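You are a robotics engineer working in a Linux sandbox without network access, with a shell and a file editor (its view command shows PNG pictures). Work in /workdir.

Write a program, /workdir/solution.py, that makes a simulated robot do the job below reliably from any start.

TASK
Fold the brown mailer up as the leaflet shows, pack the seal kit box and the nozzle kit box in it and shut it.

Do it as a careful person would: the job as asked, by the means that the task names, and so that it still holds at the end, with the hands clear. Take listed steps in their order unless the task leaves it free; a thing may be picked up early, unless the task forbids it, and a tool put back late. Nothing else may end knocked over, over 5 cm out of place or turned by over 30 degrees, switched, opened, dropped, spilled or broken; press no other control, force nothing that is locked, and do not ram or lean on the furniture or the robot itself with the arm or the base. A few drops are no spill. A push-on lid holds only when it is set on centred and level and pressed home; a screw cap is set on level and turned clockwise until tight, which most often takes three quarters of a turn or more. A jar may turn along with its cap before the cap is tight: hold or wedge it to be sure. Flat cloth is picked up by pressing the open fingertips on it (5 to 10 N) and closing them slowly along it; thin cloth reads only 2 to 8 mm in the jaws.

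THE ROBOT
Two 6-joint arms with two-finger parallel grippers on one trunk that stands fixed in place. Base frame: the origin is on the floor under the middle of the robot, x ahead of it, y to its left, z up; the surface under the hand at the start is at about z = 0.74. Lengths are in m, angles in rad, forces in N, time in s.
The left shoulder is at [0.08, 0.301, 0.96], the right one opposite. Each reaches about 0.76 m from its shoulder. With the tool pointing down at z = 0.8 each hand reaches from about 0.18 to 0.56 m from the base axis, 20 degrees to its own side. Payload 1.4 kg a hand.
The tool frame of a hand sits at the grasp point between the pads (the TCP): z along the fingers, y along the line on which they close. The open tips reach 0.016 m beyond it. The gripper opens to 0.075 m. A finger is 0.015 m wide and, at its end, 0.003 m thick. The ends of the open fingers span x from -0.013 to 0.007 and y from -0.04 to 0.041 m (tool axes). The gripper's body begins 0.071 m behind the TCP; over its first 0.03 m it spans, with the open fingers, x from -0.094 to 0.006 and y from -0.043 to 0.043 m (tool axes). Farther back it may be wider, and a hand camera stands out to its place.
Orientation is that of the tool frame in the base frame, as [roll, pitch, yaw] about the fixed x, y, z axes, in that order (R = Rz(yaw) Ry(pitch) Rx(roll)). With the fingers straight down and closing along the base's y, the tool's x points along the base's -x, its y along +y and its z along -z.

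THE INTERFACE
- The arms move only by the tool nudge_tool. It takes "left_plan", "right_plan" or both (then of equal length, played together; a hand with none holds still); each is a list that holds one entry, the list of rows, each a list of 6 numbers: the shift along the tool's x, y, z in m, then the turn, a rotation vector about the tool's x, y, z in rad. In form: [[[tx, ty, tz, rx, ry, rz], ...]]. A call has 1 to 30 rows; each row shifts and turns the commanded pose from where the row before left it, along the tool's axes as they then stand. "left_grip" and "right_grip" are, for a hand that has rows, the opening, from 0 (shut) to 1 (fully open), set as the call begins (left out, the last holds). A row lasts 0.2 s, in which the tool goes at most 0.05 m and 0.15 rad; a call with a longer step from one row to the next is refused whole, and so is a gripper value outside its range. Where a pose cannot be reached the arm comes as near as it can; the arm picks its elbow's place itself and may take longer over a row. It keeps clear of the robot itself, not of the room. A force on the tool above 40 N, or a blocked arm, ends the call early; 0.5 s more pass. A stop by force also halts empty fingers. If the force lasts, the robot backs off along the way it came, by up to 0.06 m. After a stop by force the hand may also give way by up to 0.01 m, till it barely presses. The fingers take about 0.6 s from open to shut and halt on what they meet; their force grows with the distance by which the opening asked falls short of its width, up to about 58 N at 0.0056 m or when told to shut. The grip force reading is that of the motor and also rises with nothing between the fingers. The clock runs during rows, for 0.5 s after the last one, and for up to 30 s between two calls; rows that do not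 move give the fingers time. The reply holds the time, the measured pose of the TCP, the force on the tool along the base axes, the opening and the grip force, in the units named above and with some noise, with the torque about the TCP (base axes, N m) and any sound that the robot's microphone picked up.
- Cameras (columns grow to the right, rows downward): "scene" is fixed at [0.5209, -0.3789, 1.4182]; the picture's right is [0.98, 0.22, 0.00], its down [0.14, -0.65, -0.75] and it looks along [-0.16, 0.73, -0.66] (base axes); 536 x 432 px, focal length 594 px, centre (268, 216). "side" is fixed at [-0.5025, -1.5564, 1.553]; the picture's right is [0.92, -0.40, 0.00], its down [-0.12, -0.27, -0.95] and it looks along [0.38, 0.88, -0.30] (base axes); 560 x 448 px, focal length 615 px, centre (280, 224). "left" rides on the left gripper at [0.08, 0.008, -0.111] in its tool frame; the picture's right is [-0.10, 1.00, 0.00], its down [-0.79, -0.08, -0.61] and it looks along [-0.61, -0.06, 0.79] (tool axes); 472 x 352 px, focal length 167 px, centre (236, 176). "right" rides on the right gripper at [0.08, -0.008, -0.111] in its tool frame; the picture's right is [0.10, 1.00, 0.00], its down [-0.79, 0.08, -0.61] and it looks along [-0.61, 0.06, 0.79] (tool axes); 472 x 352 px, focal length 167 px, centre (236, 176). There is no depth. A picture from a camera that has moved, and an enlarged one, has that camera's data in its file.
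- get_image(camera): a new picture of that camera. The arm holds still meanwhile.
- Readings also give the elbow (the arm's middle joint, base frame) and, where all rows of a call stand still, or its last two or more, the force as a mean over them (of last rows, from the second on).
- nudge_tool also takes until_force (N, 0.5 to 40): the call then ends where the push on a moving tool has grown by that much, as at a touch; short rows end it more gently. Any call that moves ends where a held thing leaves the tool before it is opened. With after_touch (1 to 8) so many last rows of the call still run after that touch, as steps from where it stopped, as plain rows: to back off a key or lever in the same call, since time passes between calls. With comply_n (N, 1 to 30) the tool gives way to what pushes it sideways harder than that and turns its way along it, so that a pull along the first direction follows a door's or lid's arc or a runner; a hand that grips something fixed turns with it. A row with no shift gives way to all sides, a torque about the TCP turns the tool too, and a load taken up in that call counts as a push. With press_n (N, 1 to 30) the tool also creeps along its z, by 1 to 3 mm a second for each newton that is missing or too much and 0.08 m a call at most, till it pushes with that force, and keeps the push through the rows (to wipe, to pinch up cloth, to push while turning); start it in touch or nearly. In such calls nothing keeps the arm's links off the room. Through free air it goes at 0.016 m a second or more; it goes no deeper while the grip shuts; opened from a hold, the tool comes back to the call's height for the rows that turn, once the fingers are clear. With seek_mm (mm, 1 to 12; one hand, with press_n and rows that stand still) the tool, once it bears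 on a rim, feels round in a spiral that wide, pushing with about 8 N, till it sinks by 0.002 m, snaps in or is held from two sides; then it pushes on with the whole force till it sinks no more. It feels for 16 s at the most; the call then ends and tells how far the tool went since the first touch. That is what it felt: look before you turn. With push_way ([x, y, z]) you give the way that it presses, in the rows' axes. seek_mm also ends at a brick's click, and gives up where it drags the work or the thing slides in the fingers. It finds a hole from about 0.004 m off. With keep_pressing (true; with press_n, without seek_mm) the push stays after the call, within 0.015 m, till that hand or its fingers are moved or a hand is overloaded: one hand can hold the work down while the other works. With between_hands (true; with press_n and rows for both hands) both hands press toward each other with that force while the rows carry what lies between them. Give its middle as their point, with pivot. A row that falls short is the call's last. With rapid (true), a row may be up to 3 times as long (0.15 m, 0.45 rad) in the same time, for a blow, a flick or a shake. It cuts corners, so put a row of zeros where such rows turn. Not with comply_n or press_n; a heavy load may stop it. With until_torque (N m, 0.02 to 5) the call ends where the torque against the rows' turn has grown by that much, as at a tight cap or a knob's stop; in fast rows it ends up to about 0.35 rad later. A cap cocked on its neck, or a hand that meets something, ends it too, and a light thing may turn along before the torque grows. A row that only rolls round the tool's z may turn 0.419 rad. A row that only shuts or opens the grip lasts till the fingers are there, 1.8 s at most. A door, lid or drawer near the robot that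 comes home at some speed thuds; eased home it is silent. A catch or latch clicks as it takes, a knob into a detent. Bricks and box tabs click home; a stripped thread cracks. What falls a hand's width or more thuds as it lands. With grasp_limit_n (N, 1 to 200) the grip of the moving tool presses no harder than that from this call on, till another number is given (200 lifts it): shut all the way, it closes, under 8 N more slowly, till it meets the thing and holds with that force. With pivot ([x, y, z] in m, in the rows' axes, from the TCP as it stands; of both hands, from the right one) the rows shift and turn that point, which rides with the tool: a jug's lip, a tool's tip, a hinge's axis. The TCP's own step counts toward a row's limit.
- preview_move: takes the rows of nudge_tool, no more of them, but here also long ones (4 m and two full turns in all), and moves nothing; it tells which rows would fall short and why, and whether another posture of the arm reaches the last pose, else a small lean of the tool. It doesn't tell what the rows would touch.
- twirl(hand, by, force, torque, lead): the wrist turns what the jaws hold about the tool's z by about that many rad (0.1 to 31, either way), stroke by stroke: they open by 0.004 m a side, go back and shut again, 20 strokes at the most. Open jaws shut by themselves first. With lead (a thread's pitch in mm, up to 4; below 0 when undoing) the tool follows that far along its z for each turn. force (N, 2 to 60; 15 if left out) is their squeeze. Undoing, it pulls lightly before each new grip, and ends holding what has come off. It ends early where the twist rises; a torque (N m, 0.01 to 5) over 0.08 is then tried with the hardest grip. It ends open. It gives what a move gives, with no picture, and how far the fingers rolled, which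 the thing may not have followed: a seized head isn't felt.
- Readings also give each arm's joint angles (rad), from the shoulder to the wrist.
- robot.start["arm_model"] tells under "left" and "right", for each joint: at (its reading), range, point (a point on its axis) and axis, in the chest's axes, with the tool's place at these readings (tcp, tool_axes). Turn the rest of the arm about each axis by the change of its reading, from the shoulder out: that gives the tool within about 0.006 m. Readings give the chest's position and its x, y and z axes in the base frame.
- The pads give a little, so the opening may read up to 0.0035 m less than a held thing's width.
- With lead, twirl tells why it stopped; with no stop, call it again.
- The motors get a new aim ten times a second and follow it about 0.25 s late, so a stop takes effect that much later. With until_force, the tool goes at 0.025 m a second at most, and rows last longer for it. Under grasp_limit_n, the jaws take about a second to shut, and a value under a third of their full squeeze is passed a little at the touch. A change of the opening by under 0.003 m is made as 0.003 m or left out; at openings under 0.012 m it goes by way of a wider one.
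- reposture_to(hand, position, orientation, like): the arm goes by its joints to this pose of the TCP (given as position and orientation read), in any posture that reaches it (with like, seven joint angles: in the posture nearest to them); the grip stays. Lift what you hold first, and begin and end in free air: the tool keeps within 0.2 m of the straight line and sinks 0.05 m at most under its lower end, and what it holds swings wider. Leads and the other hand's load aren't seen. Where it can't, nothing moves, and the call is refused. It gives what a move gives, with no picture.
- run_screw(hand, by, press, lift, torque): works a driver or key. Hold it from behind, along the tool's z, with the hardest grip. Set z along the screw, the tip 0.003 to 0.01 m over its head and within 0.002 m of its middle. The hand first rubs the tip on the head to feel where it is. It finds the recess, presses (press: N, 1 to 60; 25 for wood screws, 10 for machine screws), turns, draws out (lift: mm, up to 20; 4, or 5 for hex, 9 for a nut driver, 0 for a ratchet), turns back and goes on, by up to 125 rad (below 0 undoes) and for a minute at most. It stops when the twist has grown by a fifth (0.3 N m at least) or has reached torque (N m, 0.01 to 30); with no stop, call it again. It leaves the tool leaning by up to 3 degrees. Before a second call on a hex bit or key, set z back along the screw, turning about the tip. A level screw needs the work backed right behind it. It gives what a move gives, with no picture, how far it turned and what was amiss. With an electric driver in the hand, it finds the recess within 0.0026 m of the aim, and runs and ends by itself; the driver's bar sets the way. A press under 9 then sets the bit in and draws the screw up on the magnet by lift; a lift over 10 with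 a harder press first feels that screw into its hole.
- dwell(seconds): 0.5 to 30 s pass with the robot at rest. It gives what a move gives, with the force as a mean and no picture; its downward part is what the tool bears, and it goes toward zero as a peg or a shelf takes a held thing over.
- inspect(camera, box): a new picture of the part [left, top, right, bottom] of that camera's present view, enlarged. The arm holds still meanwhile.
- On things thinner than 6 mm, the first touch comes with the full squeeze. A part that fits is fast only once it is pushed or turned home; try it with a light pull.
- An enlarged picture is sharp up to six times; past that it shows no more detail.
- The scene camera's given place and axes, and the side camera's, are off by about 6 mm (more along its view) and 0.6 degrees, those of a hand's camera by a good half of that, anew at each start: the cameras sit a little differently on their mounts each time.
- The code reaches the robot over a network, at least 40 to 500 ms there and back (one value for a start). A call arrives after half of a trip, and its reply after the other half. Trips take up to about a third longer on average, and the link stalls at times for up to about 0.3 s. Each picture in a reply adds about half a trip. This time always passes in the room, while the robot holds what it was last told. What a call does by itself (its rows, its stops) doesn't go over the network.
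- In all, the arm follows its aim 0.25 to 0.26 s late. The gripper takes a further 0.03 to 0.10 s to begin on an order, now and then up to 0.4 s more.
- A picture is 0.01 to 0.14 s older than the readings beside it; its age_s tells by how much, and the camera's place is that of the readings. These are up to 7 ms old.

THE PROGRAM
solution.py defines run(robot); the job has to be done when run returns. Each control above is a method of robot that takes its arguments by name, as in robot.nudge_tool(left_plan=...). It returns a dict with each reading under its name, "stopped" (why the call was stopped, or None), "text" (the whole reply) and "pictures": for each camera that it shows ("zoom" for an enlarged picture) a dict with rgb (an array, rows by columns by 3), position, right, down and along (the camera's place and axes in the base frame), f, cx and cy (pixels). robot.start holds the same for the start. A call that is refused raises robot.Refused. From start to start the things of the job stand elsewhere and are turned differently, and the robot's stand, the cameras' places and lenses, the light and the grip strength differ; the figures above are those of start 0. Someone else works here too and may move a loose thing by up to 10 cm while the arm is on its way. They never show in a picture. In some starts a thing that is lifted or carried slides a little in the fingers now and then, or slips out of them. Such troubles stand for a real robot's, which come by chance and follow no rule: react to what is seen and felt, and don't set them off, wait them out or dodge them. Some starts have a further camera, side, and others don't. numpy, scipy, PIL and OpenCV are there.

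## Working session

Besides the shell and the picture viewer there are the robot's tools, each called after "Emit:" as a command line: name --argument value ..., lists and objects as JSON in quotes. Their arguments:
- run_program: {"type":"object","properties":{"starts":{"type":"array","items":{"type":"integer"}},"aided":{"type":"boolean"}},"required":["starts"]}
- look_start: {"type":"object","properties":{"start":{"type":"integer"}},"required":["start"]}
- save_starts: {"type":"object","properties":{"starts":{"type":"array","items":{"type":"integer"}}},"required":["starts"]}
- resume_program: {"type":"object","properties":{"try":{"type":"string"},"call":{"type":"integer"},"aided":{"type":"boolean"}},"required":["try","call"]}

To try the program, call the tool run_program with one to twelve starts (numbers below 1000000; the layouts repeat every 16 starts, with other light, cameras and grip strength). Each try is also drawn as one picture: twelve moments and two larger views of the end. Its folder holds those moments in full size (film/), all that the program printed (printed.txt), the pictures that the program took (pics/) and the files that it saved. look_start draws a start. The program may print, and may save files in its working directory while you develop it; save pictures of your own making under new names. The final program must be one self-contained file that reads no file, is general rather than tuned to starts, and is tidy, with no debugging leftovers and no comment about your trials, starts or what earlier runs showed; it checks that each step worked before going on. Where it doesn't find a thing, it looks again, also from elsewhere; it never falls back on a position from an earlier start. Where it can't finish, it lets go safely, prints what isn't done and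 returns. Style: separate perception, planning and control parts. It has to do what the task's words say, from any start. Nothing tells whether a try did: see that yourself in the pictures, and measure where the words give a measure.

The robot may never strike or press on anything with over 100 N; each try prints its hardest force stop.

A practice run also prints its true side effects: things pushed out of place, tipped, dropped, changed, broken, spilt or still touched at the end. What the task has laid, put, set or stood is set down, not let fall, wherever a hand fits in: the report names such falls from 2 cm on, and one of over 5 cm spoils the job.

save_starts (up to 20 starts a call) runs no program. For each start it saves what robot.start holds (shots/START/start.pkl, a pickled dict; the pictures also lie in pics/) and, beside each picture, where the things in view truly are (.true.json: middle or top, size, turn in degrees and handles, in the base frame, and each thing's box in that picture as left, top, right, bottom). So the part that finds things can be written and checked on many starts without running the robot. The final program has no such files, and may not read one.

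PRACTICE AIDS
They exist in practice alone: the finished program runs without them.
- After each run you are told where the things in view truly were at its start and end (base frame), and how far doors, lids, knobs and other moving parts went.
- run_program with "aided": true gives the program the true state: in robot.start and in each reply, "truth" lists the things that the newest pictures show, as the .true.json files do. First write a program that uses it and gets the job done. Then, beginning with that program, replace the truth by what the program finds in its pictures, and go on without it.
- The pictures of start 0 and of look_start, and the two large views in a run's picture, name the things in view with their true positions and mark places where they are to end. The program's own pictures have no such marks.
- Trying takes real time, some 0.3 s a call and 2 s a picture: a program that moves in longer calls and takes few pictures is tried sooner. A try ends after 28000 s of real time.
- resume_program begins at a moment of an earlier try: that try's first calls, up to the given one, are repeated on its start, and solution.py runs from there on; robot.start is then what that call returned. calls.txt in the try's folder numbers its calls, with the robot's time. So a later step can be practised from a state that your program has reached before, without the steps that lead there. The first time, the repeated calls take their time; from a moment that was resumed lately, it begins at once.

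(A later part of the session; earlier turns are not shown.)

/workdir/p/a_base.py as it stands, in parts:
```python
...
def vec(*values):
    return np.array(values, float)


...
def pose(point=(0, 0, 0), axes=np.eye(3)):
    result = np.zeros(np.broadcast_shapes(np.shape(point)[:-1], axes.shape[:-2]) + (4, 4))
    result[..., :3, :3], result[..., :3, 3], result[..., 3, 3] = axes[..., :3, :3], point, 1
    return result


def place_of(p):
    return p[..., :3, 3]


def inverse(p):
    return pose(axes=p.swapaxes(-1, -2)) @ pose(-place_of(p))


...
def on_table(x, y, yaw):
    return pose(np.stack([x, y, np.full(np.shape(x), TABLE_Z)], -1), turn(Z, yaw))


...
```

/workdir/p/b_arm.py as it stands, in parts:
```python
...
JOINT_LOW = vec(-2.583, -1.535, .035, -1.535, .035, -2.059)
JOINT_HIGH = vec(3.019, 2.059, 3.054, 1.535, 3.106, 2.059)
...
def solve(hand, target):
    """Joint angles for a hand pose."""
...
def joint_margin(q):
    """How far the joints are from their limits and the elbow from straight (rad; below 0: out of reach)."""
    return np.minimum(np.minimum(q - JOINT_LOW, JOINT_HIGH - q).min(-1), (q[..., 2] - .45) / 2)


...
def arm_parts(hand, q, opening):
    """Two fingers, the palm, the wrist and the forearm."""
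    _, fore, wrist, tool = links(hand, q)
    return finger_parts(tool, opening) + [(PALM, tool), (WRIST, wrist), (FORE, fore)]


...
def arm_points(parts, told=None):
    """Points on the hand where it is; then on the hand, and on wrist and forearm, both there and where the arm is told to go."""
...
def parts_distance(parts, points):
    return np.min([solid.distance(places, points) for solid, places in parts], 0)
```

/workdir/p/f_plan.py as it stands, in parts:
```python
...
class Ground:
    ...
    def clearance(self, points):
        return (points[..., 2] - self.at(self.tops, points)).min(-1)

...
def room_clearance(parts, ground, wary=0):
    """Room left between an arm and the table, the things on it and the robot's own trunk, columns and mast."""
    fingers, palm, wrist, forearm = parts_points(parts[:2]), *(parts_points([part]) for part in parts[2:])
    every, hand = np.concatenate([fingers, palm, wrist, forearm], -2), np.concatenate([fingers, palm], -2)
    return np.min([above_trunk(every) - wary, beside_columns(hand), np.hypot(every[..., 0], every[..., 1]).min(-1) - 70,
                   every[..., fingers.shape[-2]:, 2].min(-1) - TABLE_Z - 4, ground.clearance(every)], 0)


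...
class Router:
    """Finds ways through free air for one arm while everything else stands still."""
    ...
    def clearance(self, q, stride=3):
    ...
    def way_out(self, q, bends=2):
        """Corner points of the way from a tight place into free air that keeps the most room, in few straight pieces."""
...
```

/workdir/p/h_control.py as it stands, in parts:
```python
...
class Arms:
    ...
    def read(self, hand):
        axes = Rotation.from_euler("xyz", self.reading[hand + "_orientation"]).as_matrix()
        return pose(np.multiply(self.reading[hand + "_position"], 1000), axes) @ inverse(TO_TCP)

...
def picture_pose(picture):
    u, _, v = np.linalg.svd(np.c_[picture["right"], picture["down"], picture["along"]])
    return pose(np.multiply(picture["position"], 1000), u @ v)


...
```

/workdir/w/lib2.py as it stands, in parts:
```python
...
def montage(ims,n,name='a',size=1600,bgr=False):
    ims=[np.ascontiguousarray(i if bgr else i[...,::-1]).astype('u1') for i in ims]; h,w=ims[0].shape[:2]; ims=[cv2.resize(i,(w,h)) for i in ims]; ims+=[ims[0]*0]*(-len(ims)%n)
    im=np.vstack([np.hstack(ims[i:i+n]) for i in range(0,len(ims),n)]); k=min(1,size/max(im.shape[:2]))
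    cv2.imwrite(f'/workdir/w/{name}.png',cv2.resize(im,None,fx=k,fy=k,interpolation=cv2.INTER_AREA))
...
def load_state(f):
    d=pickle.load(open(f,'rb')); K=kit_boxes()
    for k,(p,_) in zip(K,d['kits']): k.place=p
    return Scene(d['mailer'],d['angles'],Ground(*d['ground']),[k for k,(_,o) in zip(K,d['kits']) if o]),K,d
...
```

View /workdir/w/a.png

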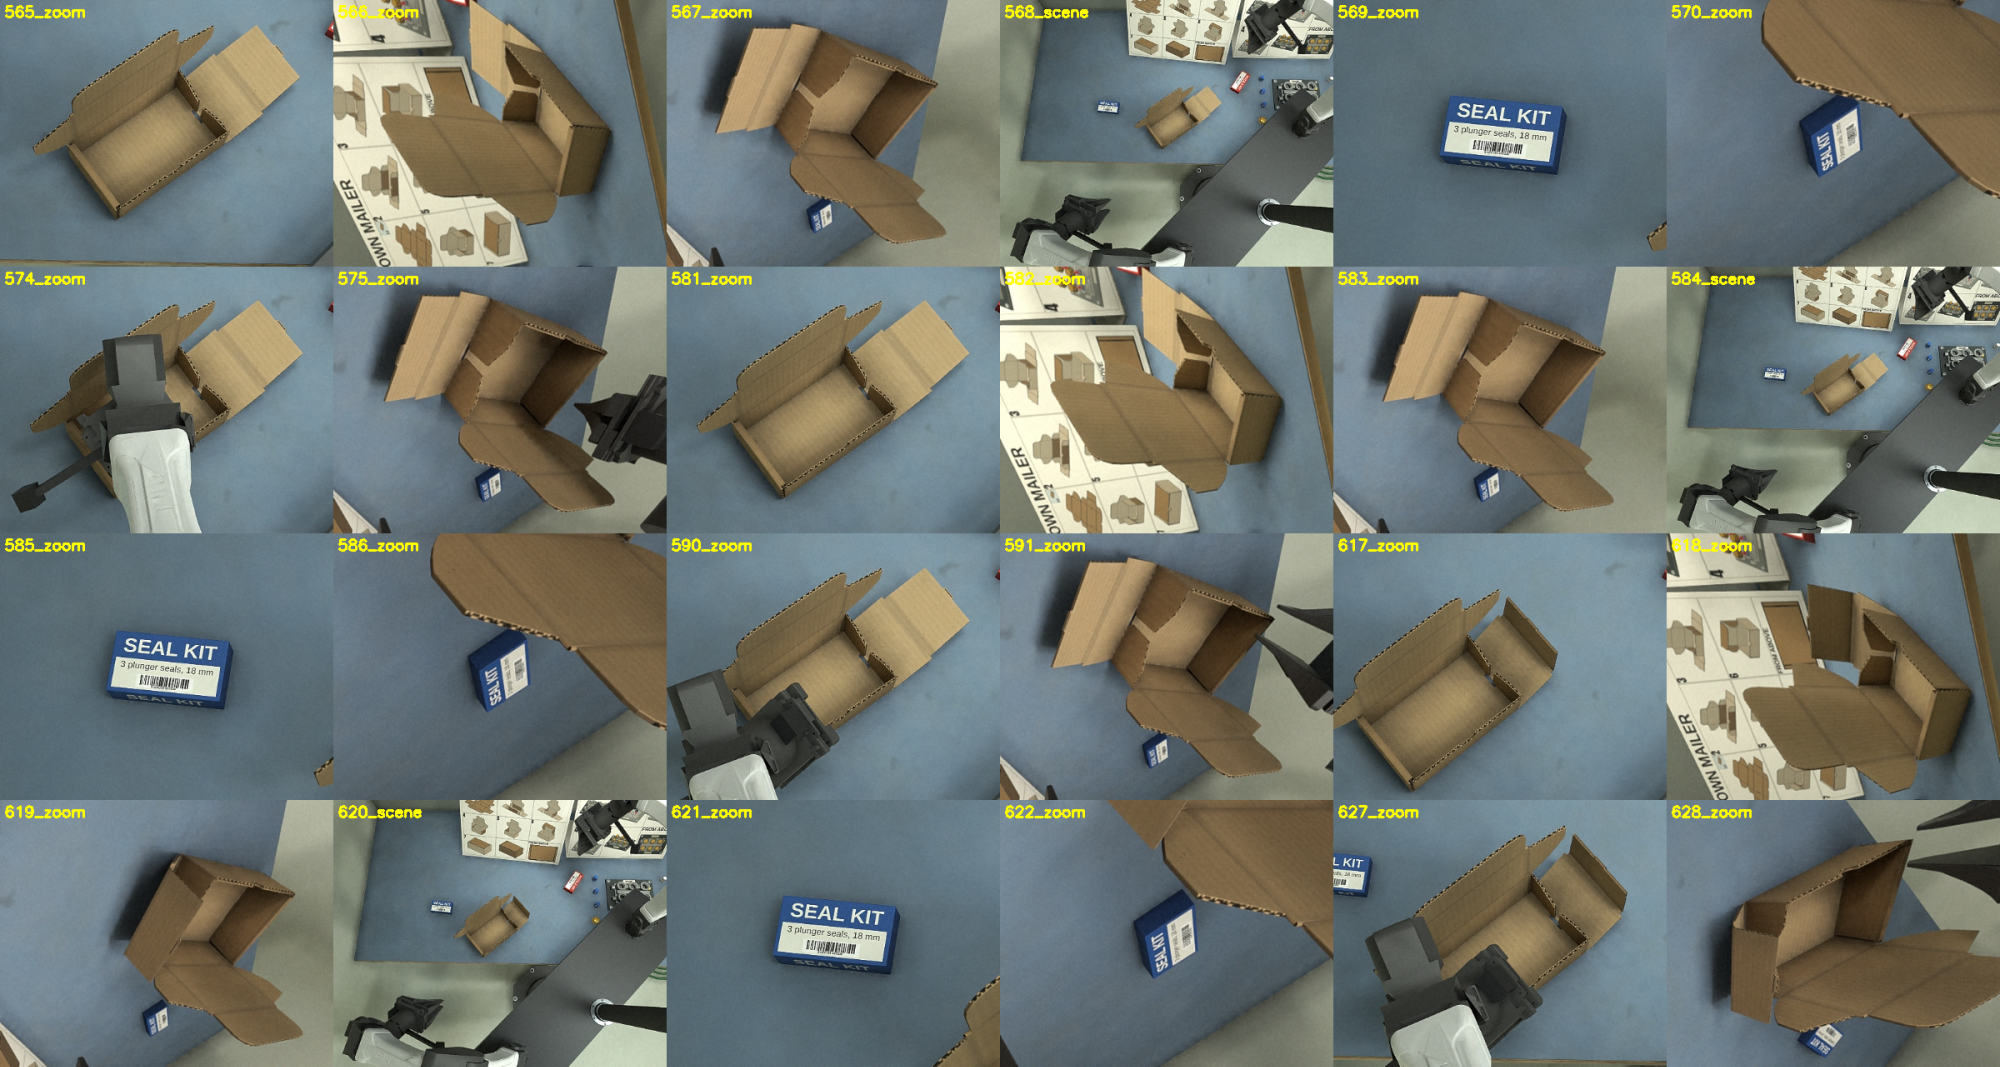

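View /workdir/w/b.png

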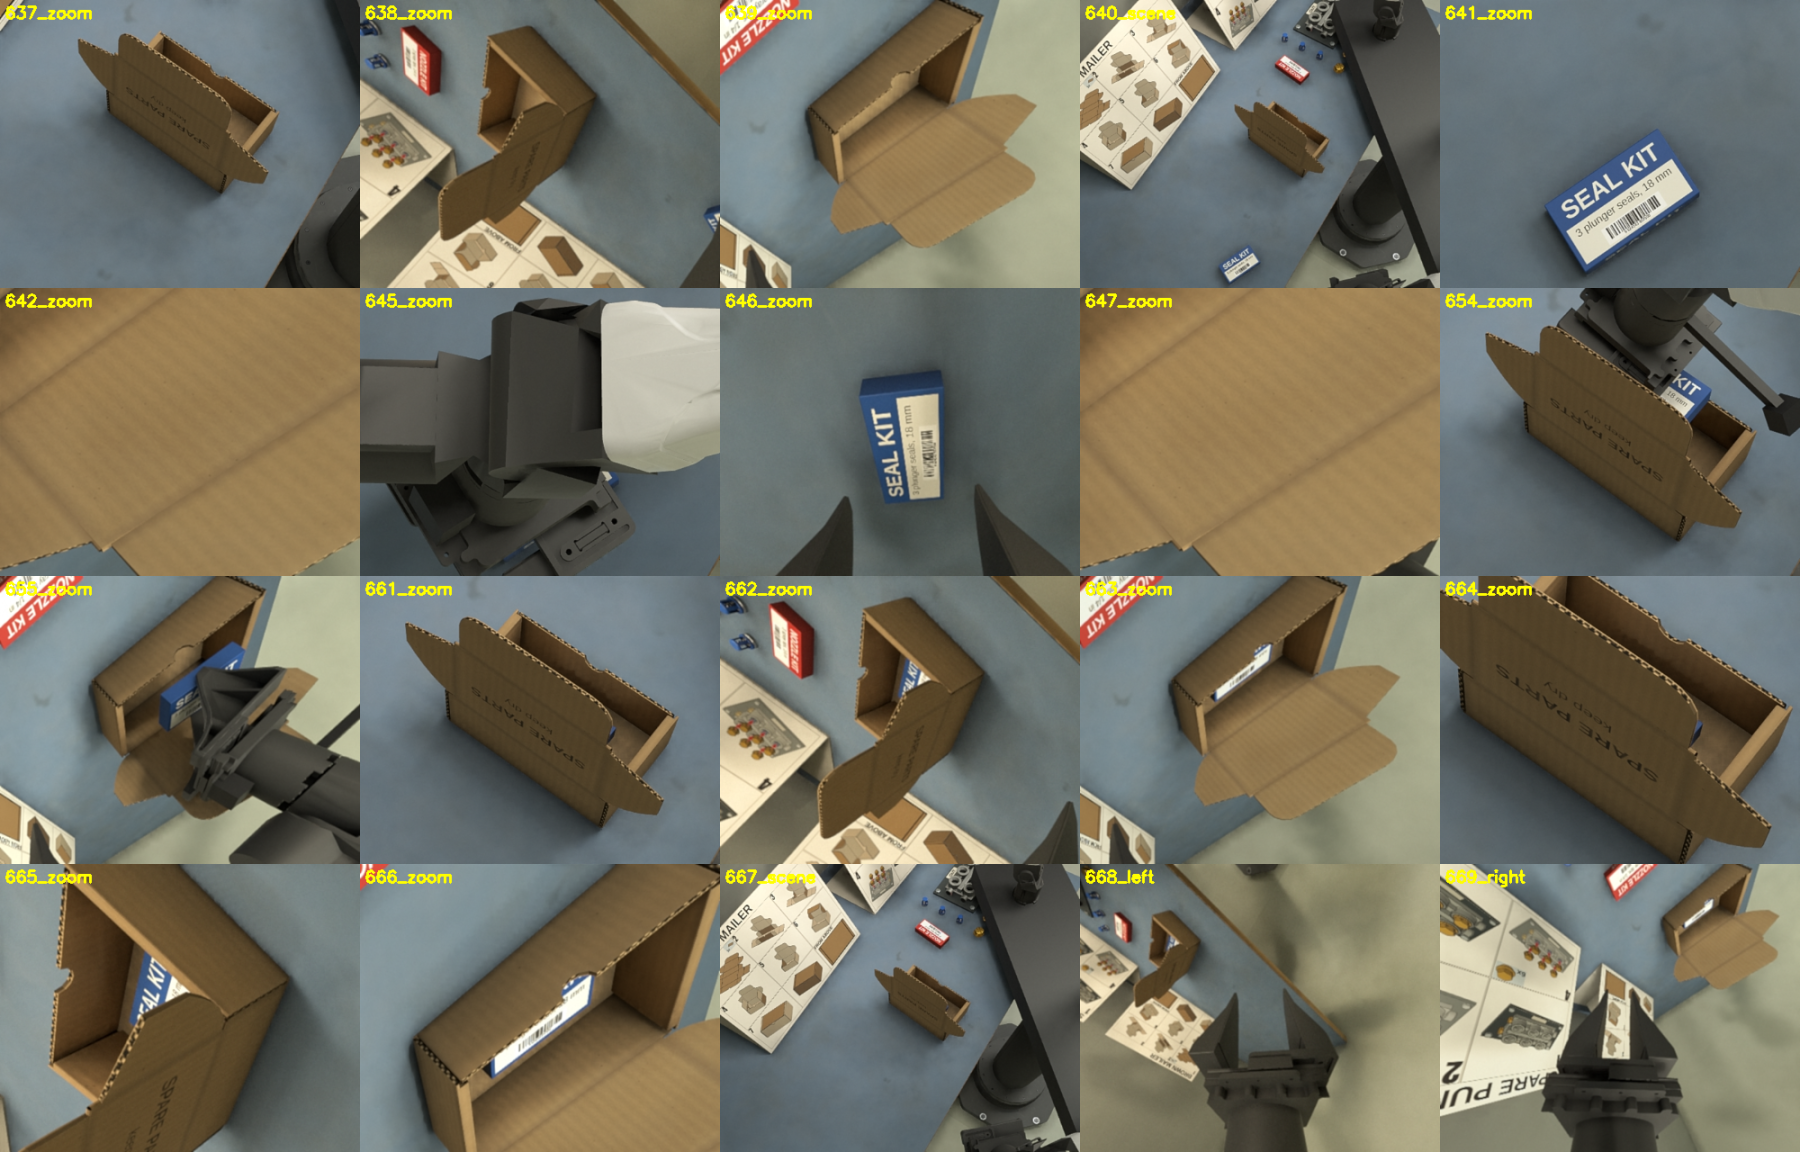

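```bash
cd /workdir; for f in $(grep -l "jammed" runs/10[0-6]_*/log.txt runs/09[5-9]_*/log.txt); do echo "== $f $(grep -c jammed $f)"; done; f=$(grep -l "jammed" runs/106_*/log.txt | head -1); n=$(grep -n jammed $f | head -1 | cut -d: -f1); sed -n "$((n-24)),$((n+34))p" $f | cut -c1-260
```

```text
== runs/106_start114/log.txt 1
== runs/106_start130/log.txt 1
== runs/106_start132/log.txt 1
   [617] again L err[-1.4 -2.7 -4. ] w8.6 R err[1.1 2.4 0. ] w2.5 dM=[-1.1  2.7  0.2] lfe=90 lbe=90 lo=90 lt=69 li=111
   settled right 4.77 0.6
   [624] rolled 0 clicks 0 roll [-0.9 -0.   0.1] L err[ 1.2 -3.5 -2.4] w8.6 dM=[-0.9  2.6  0.3] lfe=90 lbe=90 lo=90 lt=70 li=110
   [626] rolled 3 clicks 0 roll [-1.   3.   0.2] L err[ 2.4 -3.9 -2.4] w9.4 dM=[-0.9  2.5  0.4] lfe=90 lbe=90 lo=90 lt=73 li=107
   [628] rolled 7 clicks 0 roll [-1.   5.7  0.7] L err[ 4.5 -3.9 -2.4] w11.2 dM=[-0.9  2.5  0.4] lfe=90 lbe=90 lo=90 lt=78 li=103
   ! 629 heard: click
   [630] rolled 11 clicks 1 roll [-1.   9.5  0.7] L err[ 4.6 -3.8 -3. ] w14.8 dM=[-0.9  2.4  0.4] lfe=90 lbe=90 lo=90 lt=81 li=99
   [632] unrolled L err[ 0.5 -0.9 -3.5] w9.0 dM=[-1.   2.1  0.5] lfe=90 lbe=90 lo=90 lt=82 li=99
   [639] opened L err[0.3 0.3 0. ] w38.2 R err[1.4 2.5 1.1] w2.9 dM=[-0.6  2.7  0.3] lfe=89 lbe=89 lo=90 lt=81 li=98
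   [641] left L err[ 0.6  0.3 -0.9] w38.2 R err[1.5 2.4 1. ] w2.9 dM=[-0.5  2.6  0.3] lfe=89 lbe=89 lo=90 lt=81 li=98
   look46 [650] t=2078 ag=0.95/740 dM=[ 0.7  3.  -0.2] back=89 lo=90 lt=90 li=90 ERR [ 0.4  1.4 -0.6] lt+9
    fit_kit seal kit box [382.7 449.1 112. ] [95.5 96.  89.2]
    fit_kit seal kit box [383.6 449.5 112.5] [96.6 93.  92. ]
   saved 13 call 654
STEP locking the left side wall left 0.1 at=[2.6 2.3 0. ]
   [660] pressed L err[-2.5 -8.1 -5.4] w0.0 
   look48 [667] t=2112 ag=0.95/742 dM=[-0.1 -0.  -0. ] lfe=90 lbe=90 ERR [ 0.5  0.3 -0.7] 
    fit_kit seal kit box [383.6 449.5 112.5] [96.7 91.7 94.8]
    fit_kit seal kit box [383.4 448.8 112.5] [97.5 93.7 93.2]
   saved 14 call 671
STEP rolling in the right side wall right 7.5 y=-6.0 flip=1.0 pitch=-30.0 steep=0.0
   [692] 55 lead [ 0.8 -7. ] L err[-2.2 -1.4  0.5] w2.9 R err[ 1.4 -2.7  4. ] w74.9 dM=[-0.5 -1.9  0.6] li=88 ro=67 rt=5
   [697] 120 lead [ -0.5 -17.5] L err[-2.9 -1.   0.4] w2.9 R err[-1.5  1.7 23.2] w51.5 dM=[-1.7 -1.5  0.7] li=88 ro=90 rt=5
   ! 698 stopped in row 3 (right hand): the held thing left the tool; the commanded pose is now the measured one
TROUBLE the finger has jammed
   [701] trouble L err[-6.7  2.1  0.2] w2.5 R err[-8.2 13.1 56.6] w41.0 dM=[-7.7  2.   1.9] li=88 ro=90 rt=15 ri=9
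   ! 704 stopped in row 10 (right hand): the held thing left the tool; the commanded pose is now the measured one
   settled right 5.28 0.52
   look50 [712] t=2260 ag=0.92/845 dM=[-50.4   0.  -14. ] rbe=91 ro=43 ri=19 ERR [0.3 1.8 0.4] 
    fit_kit seal kit box [383.4 448.8 112.5] [97.5 92.4 91.3]
    fit_kit seal kit box [383.2 449.3 112. ] [96.3 92.8 92.9]
   places 4948 1300 tried 20 rough 6.87 best 9.03 rolling in the right side wall
MOVE [ 436.8  224.7 -112.5] [420. 180. -70.]
STEP moving the mailer left 0.1 x=28.0 flip=-1.0 pitch=0.0
   [725] part L err[-0.5  0.9  2.2] w2.5 
   [726] part L err[-2.5 -1.3  2.3] w2.5 
   [727] eased L err[ 0.7 -0.6  1.5] w3.2 
   look52 [736] t=2346 ag=0.91/756 dM=[-1.1  0.9  0.6] front=90 ro=47 rt=-2 ri=15 ERR [ 0.1  0.5 -0.2] ri+13
    fit_kit seal kit box [383.2 449.3 112. ] [96.5 96.  87.1]
    fit_kit seal kit box [383.2 449.3 112.5] [96.7 96.2 87.2]
STEP rolling in the right side wall right 5.1 y=-6.0 flip=1.0 pitch=-30.0 steep=0.0
   [760] 55 lead [-0.6 -7.2] L err[-2.6 -0.7  1. ] w2.9 R err[-4.4  2.   7.8] w74.9 dM=[-0.8 -0.2  0.8] ro=90 rt=36 ri=13
   [765] 120 lead [ -9.1 -17.8] L err[-2.8 -0.5  0.9] w2.9 R err[ 0.2 13.4 18.4] w51.5 dM=[-1.  -0.1  0.8] ro=90 rt=99 ri=12
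   [769] 160 lead [-17.4 -20.6] L err[-2.8 -0.5  0.9] w2.9 R err[-1.  20.6 20.3] w28.1 dM=[-1.1  0.1  1. ] ro=90 rt=99 ri=61
   ! 772 stopped in row 2 (right hand): the held thing left the tool; the commanded pose is now the measured one
   [775] pinched L err[-2.9 -1.1  0.6] w2.5 R err[-1.2 17.4 17.8] w9.0 dM=[-0.7 -0.5  0.3] rfe=90 rbe=90 ro=90 rt=70 ri=110
   [781] again L err[-2.8 -1.1  0.8] w2.5 R err[-0.6 -2.2 -1.9] w9.0 dM=[-0.7 -0.6  0.3] rfe=90 rbe=90 ro=90 rt=79 ri=101
   settled left 7.36 1.21
   [788] rolled 0 clicks 0 roll [-0.6 -0.5  0.1] R err[ 0.6 -2.9 -2.7] w9.0 dM=[-0.3 -0.2  0.3] rfe=90 rbe=90 ro=90 rt=79 ri=101
   ! 789 heard: click
   [790] rolled 3 clicks 1 roll [-0.3 -3.3 -0. ] R err[ 0.1 -3.  -2.5] w9.0 dM=[-0.3 -0.2  0.2] rfe=90 rbe=90 ro=90 rt=80 ri=100
   [792] unrolled R err[-0.1 -0.2 -0.8] w9.0 dM=[-0.6 -0.6  0.2] rfe=90 rbe=90 ro=90 rt=80 ri=100
   [799] opened L err[-1.9  1.3 -0. ] w2.9 R err[ 1.  -2.9 -1.7] w37.8 dM=[-0.2  0.4 -0.1] rfe=90 rbe=90 ro=90 rt=80 ri=99
   [801] left L err[-1.9  1.3 -0. ] w2.9 R err[-0.1 -0.  -4.7] w37.8 dM=[-0.3  0.3 -0.1] rfe=90 rbe=90 ro=90 rt=80 ri=99
   settled right 4.67 1.01
   look54 [810] t=2560 ag=0.92/729 dM=[-0.1  1.   0.3] ro=89 rt=90 ri=90 ERR [0.4 0.2 0. ] 
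    fit_kit seal kit box [383.2 449.3 112.5] [96.6 95.9 91.5]
    fit_kit seal kit box [382.9 448.6 112.5] [96.3 96.7 93.3]
   saved 15 call 814
```

```bash
cd /workdir && ls -d runs/*start{8,24,40,72,104} | tail -5; ls runs/$(ls runs | grep -E "start(72|104)$" | tail -1) | tr '\n' ' '; cat runs/107_start200/pics/995_left.json; echo; cat runs/107_start200/pics/996_zoom.json; grep -n "def restore" -A25 dev/harness.py; cat > /tmp/s200.py <<'E'
exec(open('/workdir/w/lib2.py').read())
import os
run=sorted(glob.glob('/workdir/runs/*start104')+glob.glob('/workdir/runs/*start72'))[-1]
sc,K,d=load_state(sorted(glob.glob(run+'/*.st'))[-1]); print(run,d.keys())
pics='/workdir/runs/107_start200/pics/'
p0=json.load(open(pics+'000_left.json')) if os.path.exists(pics+'000_left.json') else None
p=json.load(open(pics+'995_left.json'))
mount=pose(vec(80,8,-111-16),np.c_[(-.10,1,0),(-.79,-.08,-.61),(-.61,-.06,.79)]); u,_,v=np.linalg.svd(mount[:3,:3]); mount[:3,:3]=u@v
T=picture_pose(p)@inverse(mount); q=solve('left',T); print(T,q,joint_margin(q),JOINT_LOW,JOINT_HIGH)
sc.mailer=on_table(449,-99,-130); sc.angles={k:90. for k in sc.angles}|{'lid':3.9,'tuck':0.5,'left wing':0,'right wing':0}
K[0].place=on_table(676,-31,-108); K[1].place=on_table(356,-317,-75); sc.kits=list(K)
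p=json.load(open(pics+'996_zoom.json'))
mr=pose(vec(80,-8,-111-16),np.c_[(.10,1,0),(-.79,.08,-.61),(-.61,.06,.79)]); u,_,v=np.linalg.svd(mr[:3,:3]); mr[:3,:3]=u@v
Tr=picture_pose(p)@inverse(mr); print(place_of(Tr))
other=arm_points(*[arm_parts('right',solve('right',Tr),75)]*2)
r=Router('left',0,sc,other)
parts=arm_parts('left',q[None],0)
print('clear',r.clearance(q[None],1),'card',parts_distance(parts,r.card),[parts_distance([x],r.card) for x in parts],'room',room_clearance(parts,r.ground)+8)
try: print(r.way_out(q))
except Trouble as e: print(e)
E
python3 /tmp/s200.py
```

```text
runs/085_start40
runs/086_start40
runs/091_start72
runs/092_start72
runs/104_start104
00.st 01.st 02.st 03.st 04.st 05.st 06.st 07.st 08.st 09.st 10.st 11.st 12.st 13.st 14.st 15.st 16.st 17.st 18.st 19.st 20.st 21.st 22.st 23.st 24.st calls.txt film film.png log.txt look00.pkl look01.pkl look02.pkl look03.pkl look04.pkl look05.pkl look06.pkl look07.pkl look08.pkl look09.pkl look10.pkl look11.pkl look12.pkl look13.pkl look14.pkl look15.pkl look16.pkl look17.pkl look18.pkl look19.pkl look20.pkl look21.pkl look22.pkl look23.pkl look24.pkl look25.pkl look26.pkl look27.pkl look28.pkl look29.pkl look30.pkl look31.pkl look32.pkl look33.pkl look34.pkl look35.pkl look36.pkl look37.pkl look38.pkl look39.pkl look40.pkl look41.pkl look42.pkl look43.pkl look44.pkl look45.pkl look46.pkl look47.pkl look48.pkl look49.pkl look50.pkl look51.pkl look52.pkl look53.pkl look54.pkl look55.pkl look56.pkl look57.pkl look58.pkl look59.pkl look60.pkl look61.pkl look62.pkl look63.pkl look64.pkl look65.pkl look66.pkl look67.pkl look68.pkl look69.pkl pics printed.txt s000.png s001.png s002.png solution.py {"position": [0.5898, -0.0669, 0.7772], "right": [-0.436, 0.2026, -0.8768], "down": [-0.6385, 0.6169, 0.46], "along":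 [0.6342, 0.7605, -0.1396], "f": 167.2, "cx": 236.0, "cy": 176.0, "age_s": 0.022}
{"position": [0.112, -0.4684, 1.0902], "right": [0.3459, 0.8832, 0.3169], "down": [0.5685, -0.466, 0.6781], "along": [0.7465, -0.0544, -0.6632], "f": 481.2, "cx": -207.2, "cy": 380.3, "age_s": 0.053}92:def restore(robot,d):
93-    a=Arms.__new__(Arms); a.robot,a.reading,a.clicks,a.grips,a.effort=robot,robot.start,0,d['grips'],1.
94-    for k,v in d['dev'].items(): setattr(Dev,k,v)
95-    a.aim=d['aim']; a.rests=dict.fromkeys(HANDS,0); a.last={h:Way(**w) for h,w in d['last'].items()}; a.models={}
96-    for h,m in d['models'].items(): a.models[h]=ArmModel(h,None); a.models[h].__dict__.update(m)
97-    j=Job.__new__(Job); j.arms=a; j.eyes=Eyes.__new__(Eyes); j.eyes.arms,j.eyes.scene_camera=a,d['cam']; j.eyes.casts={n:Cast() for n in d['lenses']}
98-    for n,s in d.get('casts',{}).items(): j.eyes.casts[n].shares=s
99-    j.eyes.lenses={n:{**p,'rgb':np.zeros(p['rgb'],bool)} for n,p in d['lenses'].items()}
100-    j.kits=kit_boxes(); j.to_do=[0]*40; j.placed,j.lies_flat=None,True
101-    for k,(p,_) in zip(j.kits,d['kits']): k.place=p
102-    j.scene=Scene(d['mailer'],d['angles'],Ground(*d['ground']),[k for k,(_,out) in zip(j.kits,d['kits']) if out])
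103-    j.hands=Hands(a,j.eyes,j.scene); j.hands.lookouts=d['lookouts']
104-    if 'left_position' not in a.reading: a.wait(.5)
105-    return j
106-def setup(robot):
107-    if STATE: return restore(robot,pickle.loads(zlib.decompress(base64.b64decode(STATE))))
108-    j=Job(robot); t=time.time(); Dev.aided='truth' in robot.start
109-    Dev.cams={k:(picture_pose(p),p['f'],p['rgb'].shape[1],p['rgb'].shape[0]) for k,p in robot.start['pictures'].items() if k not in HANDS}
110-    j.survey(); log('survey took',time.time()-t,'sim',j.arms.reading['time'])
111-    if Dev.aided:
112-        s=Scene(None,{},None); absorb(robot.start['truth'],s); first=s.mailer; absorb(Dev.truth[-60:],s); log('moved',xyw(s.mailer)-xyw(first))
113-        Dev.T=j.scene.mailer@inverse(s.mailer); log('frame',xyw(j.scene.mailer)-xyw(s.mailer))
114-        for k in j.kits:
115-            if k.name in Dev.things: e=xyw(inverse(true_kit(k.name))@k.place); log(k.name,'error',e[:2],wrap(e[2],180))
116-    save(j,'00')
117-    return j
/workdir/runs/104_start104 dict_keys(['dev', 'aim', 'last', 'models', 'grips', 'mailer', 'angles', 'w', 'ground', 'kits', 'cam', 'casts', 'lookouts', 'lenses'])
[[  0.16  -0.42   0.89 693.67]
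 [ -0.97   0.11   0.22  38.28]
 [ -0.19  -0.9   -0.39 749.95]
 [  0.     0.     0.     1.  ]] [ 0.51  1.31  1.2  -0.41  2.26  1.72] 0.3418804633308987 [-2.58 -1.53  0.04 -1.53  0.04 -2.06] [3.02 2.06 3.05 1.53 3.11 2.06]
[ 215.8  -469.96  981.5 ]
clear [8.11] card [13.5] [array([48.], dtype=float32), array([48.], dtype=float32), array([13.5], dtype=float32), array([24.97], dtype=float32), array([64.07], dtype=float32)] room [8.11]
the left hand has no clear way in or out
```

```bash
cd /workdir && python3 - <<'E'
import itertools
L=[l.split() for l in open('/workdir/runs/107_start200/calls.txt')]
out=[]
for k,g in itertools.groupby([l for l in L if 1180<float(l[1])<1400],key=lambda l:l[3] if l[3] not in('inspect','get_image') else 'pic'):
    g=list(g); out.append(f"{g[0][0]}@{float(g[0][1]):.0f}:{k[:3]}x{len(g)}")
print(' '.join(out))
E
cat > /tmp/m.py <<'E'
exec(open('/workdir/w/lib2.py').read())
r='/workdir/runs/107_start200/pics/'
fs=sorted(glob.glob(r+'*.png'))
def lab(f):
    im=cv2.resize(cv2.imread(f),(400,320)); cv2.putText(im,f.split('/')[-1][:-4],(5,20),0,.6,(0,255,255),2); return im
sel=[f for f in fs if 672<=int(f.split('/')[-1][:3])<=740]
print([f.split('/')[-1] for f in sel])
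montage([lab(f) for f in sel[:20]],5,'a',1700,bgr=True)
E
python3 /tmp/m.py; cat runs/107_start200/pics/000_left.json; sed -n 1,64p p/f_plan.py; sed -n 300,333p p/f_plan.py
```

```text
547@1184:nudx3 550@1191:picx5 555@1195:nudx4 559@1207:picx2 561@1210:nudx1 562@1212:dwex1 563@1214:nudx4 567@1227:picx5 572@1243:nudx3 575@1249:picx2 577@1252:nudx12 589@1280:picx6 595@1288:nudx1 596@1288:picx2 598@1291:nudx5 603@1300:picx11 614@1307:nudx3 617@1312:picx11 628@1336:nudx2 630@1340:picx9 639@1348:nudx2 641@1351:picx6 647@1356:nudx2 649@1360:picx9 658@1368:nudx2 660@1371:picx9 669@1378:nudx2 671@1382:picx9 680@1390:nudx2 682@1394:picx9
['672_zoom.png', '675_zoom.png', '676_left.png', '677_zoom.png', '678_zoom.png', '679_left.png', '680_zoom.png', '681_scene.png', '682_zoom.png', '683_zoom.png', '686_zoom.png', '687_left.png', '688_zoom.png', '689_scene.png', '690_zoom.png', '691_zoom.png', '694_zoom.png', '695_left.png', '696_zoom.png', '697_zoom.png', '698_left.png', '699_zoom.png', '700_scene.png', '701_zoom.png', '702_zoom.png', '705_zoom.png', '706_left.png', '707_zoom.png', '708_zoom.png', '709_left.png', '710_zoom.png', '711_scene.png', '712_zoom.png', '713_zoom.png', '716_zoom.png', '717_left.png', '718_zoom.png', '719_zoom.png', '720_left.png', '721_zoom.png', '722_scene.png', '723_zoom.png', '724_zoom.png', '727_zoom.png', '728_left.png', '729_zoom.png', '730_zoom.png', '731_left.png', '732_zoom.png', '733_scene.png', '734_zoom.png', '735_zoom.png', '738_zoom.png', '739_left.png', '740_zoom.png']
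{"position": [0.2107, 0.4269, 1.0906], "right": [0.0937, 0.9954, 0.0179], "down": [0.7851, -0.0849, 0.6135], "along": [0.6123, -0.0434, -0.7895], "f": 167.2, "cx": 236.0, "cy": 176.0, "age_s": 0.051}# ======================================================================================
# Planning: what is where, and clear ways for the arms
# ======================================================================================

class Ground:
    """A map of the table's plane: where the table is, and how high whatever stands round the work place may be."""
    CELL = 10
    CELLS = map_cells(CELL)

    def __init__(self, heights, table):
        self.heights, self.table = heights, table
        self.tops = np.full(heights.shape, -1000.0)
        for cells, drop in ((1, 0), (2, 15), (3, 40)):
            spread = cv2.dilate(heights, cv2.getStructuringElement(cv2.MORPH_ELLIPSE, (2 * cells + 1,) * 2))
            self.tops = np.maximum(self.tops, np.where(spread > 0, TABLE_Z + spread - drop, -1000))

    @classmethod
    def within(cls, points, margin=0.0):
        """The cells within the hull of these points."""
        sides = ConvexHull(points[:, :2]).equations
        return (cls.CELLS @ sides[:, :2].T + sides[:, 2] <= margin).all(-1)

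    @classmethod
    def around(cls, seen, bare, ceilings):
        """Only the bare table and the gap between it and the robot are free. The broader a thing, the higher it may be."""
        regions, _ = ndimage.label(bare)
        bare = regions == np.bincount(regions[bare]).argmax()
        table = cls.within(cls.CELLS[bare & seen], -cls.CELL)
        gap = cls.within(np.vstack([cls.CELLS[bare], block((-200, -560), (TRUNK_FRONT + 60, 560))])) & ~table
        gap &= ndimage.binary_propagation(cls.CELLS[..., 0] < TRUNK_FRONT, mask=gap & ~bare) | bare
        depth = ndimage.distance_transform_edt(~(bare | gap)) * cls.CELL
        return cls(np.where(depth > 0, np.clip(3.5 * (depth - cls.CELL), 30, ceilings), 0), table | bare & seen)

    @lru_cache(8)
    def with_blocks(self, blocks):
        """The map with these things on it, each given by its corners."""
        heights = self.heights
        for corners in map(np.array, blocks):
            heights = np.maximum(heights, self.within(corners) * (corners[:, 2].max() - TABLE_Z))
        return Ground(heights, self.table)

    @cached_property
    def room(self):
        """How far each cell is from the nearest thing."""
        return (ndimage.distance_transform_edt(self.heights == 0) - ndimage.distance_transform_edt(self.heights > 0) - .5) * self.CELL

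    @cached_property
    def support(self):
        """How far each cell is within the table's edge."""
        return (ndimage.distance_transform_edt(self.table) - ndimage.distance_transform_edt(~self.table)) * self.CELL

    def at(self, values, points):
        cells = np.rint((points[..., :2] - self.CELLS[0, 0]) / self.CELL).astype(int)
        return values.ravel()[np.ravel_multi_index((cells[..., 0], cells[..., 1]), values.shape, "clip")]

    def clearance(self, points):
        return (points[..., 2] - self.at(self.tops, points)).min(-1)

    def threat(self, points, overhang):
        """From 0 to 1: how surely these points would touch a thing that leans out by so much over its place on the map."""
        room = np.min([self.clearance(points + overhang * vec(cos(way), sin(way), 0)) for way in range(0, 360, 45)], 0)
        return np.clip(-room / 20, 0, 1)


def within_reach(strokes, hand, mailer):
    margin = joint_margin(solve(hand, mailer @ strokes.tools)).min(1)
    return strokes.keep(margin, .08, .3, 1.5)


def pressing_parts(hand, q, opening, press):
    """The arm as it is told to go, so as to push down with this force."""
    return arm_parts(hand, command_for(hand, q, -press * Z), opening)


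def clear_of_room(strokes, hand, scene):
    q = solve(hand, scene.mailer @ strokes.tools)
    room = room_clearance(arm_parts(hand, q, strokes.openings), scene.ground)
    if strokes.press:
        room = np.minimum(room, above_trunk(parts_points(pressing_parts(hand, q, strokes.openings, strokes.press))) + 6)
    return strokes.keep(room.min(1), 0, 15, 1.5)


def arm_clear_of_card(strokes, hand, scene):
    room = np.full(len(strokes), np.inf)
    for station, state in enumerate(strokes.states):
        parts = arm_parts(hand, solve(hand, scene.mailer @ strokes.tools[:, station]), 0.0)
        room = np.minimum(room, parts_distance(parts[3:], apply(scene.mailer, card_points(state)[::7])))
    return strokes.keep(room, 8, 20, 1)


def feasible(strokes, hand, scene):
    """The candidates that this arm can make, cheapest first."""
    for tool in (tool for failed, tool in scene.failures if failed == hand):
        strokes = replace(strokes, cost=strokes.cost + 1.2 * np.exp(-(carry_length(tool,
                                                                                   scene.mailer @ strokes.tools[:, 0]) / 50) ** 2))
    strokes = clear_of_room(within_reach(strokes, hand, scene.mailer).thinned(300), hand, scene)
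    return arm_clear_of_card(strokes, hand, scene).best(300)
```

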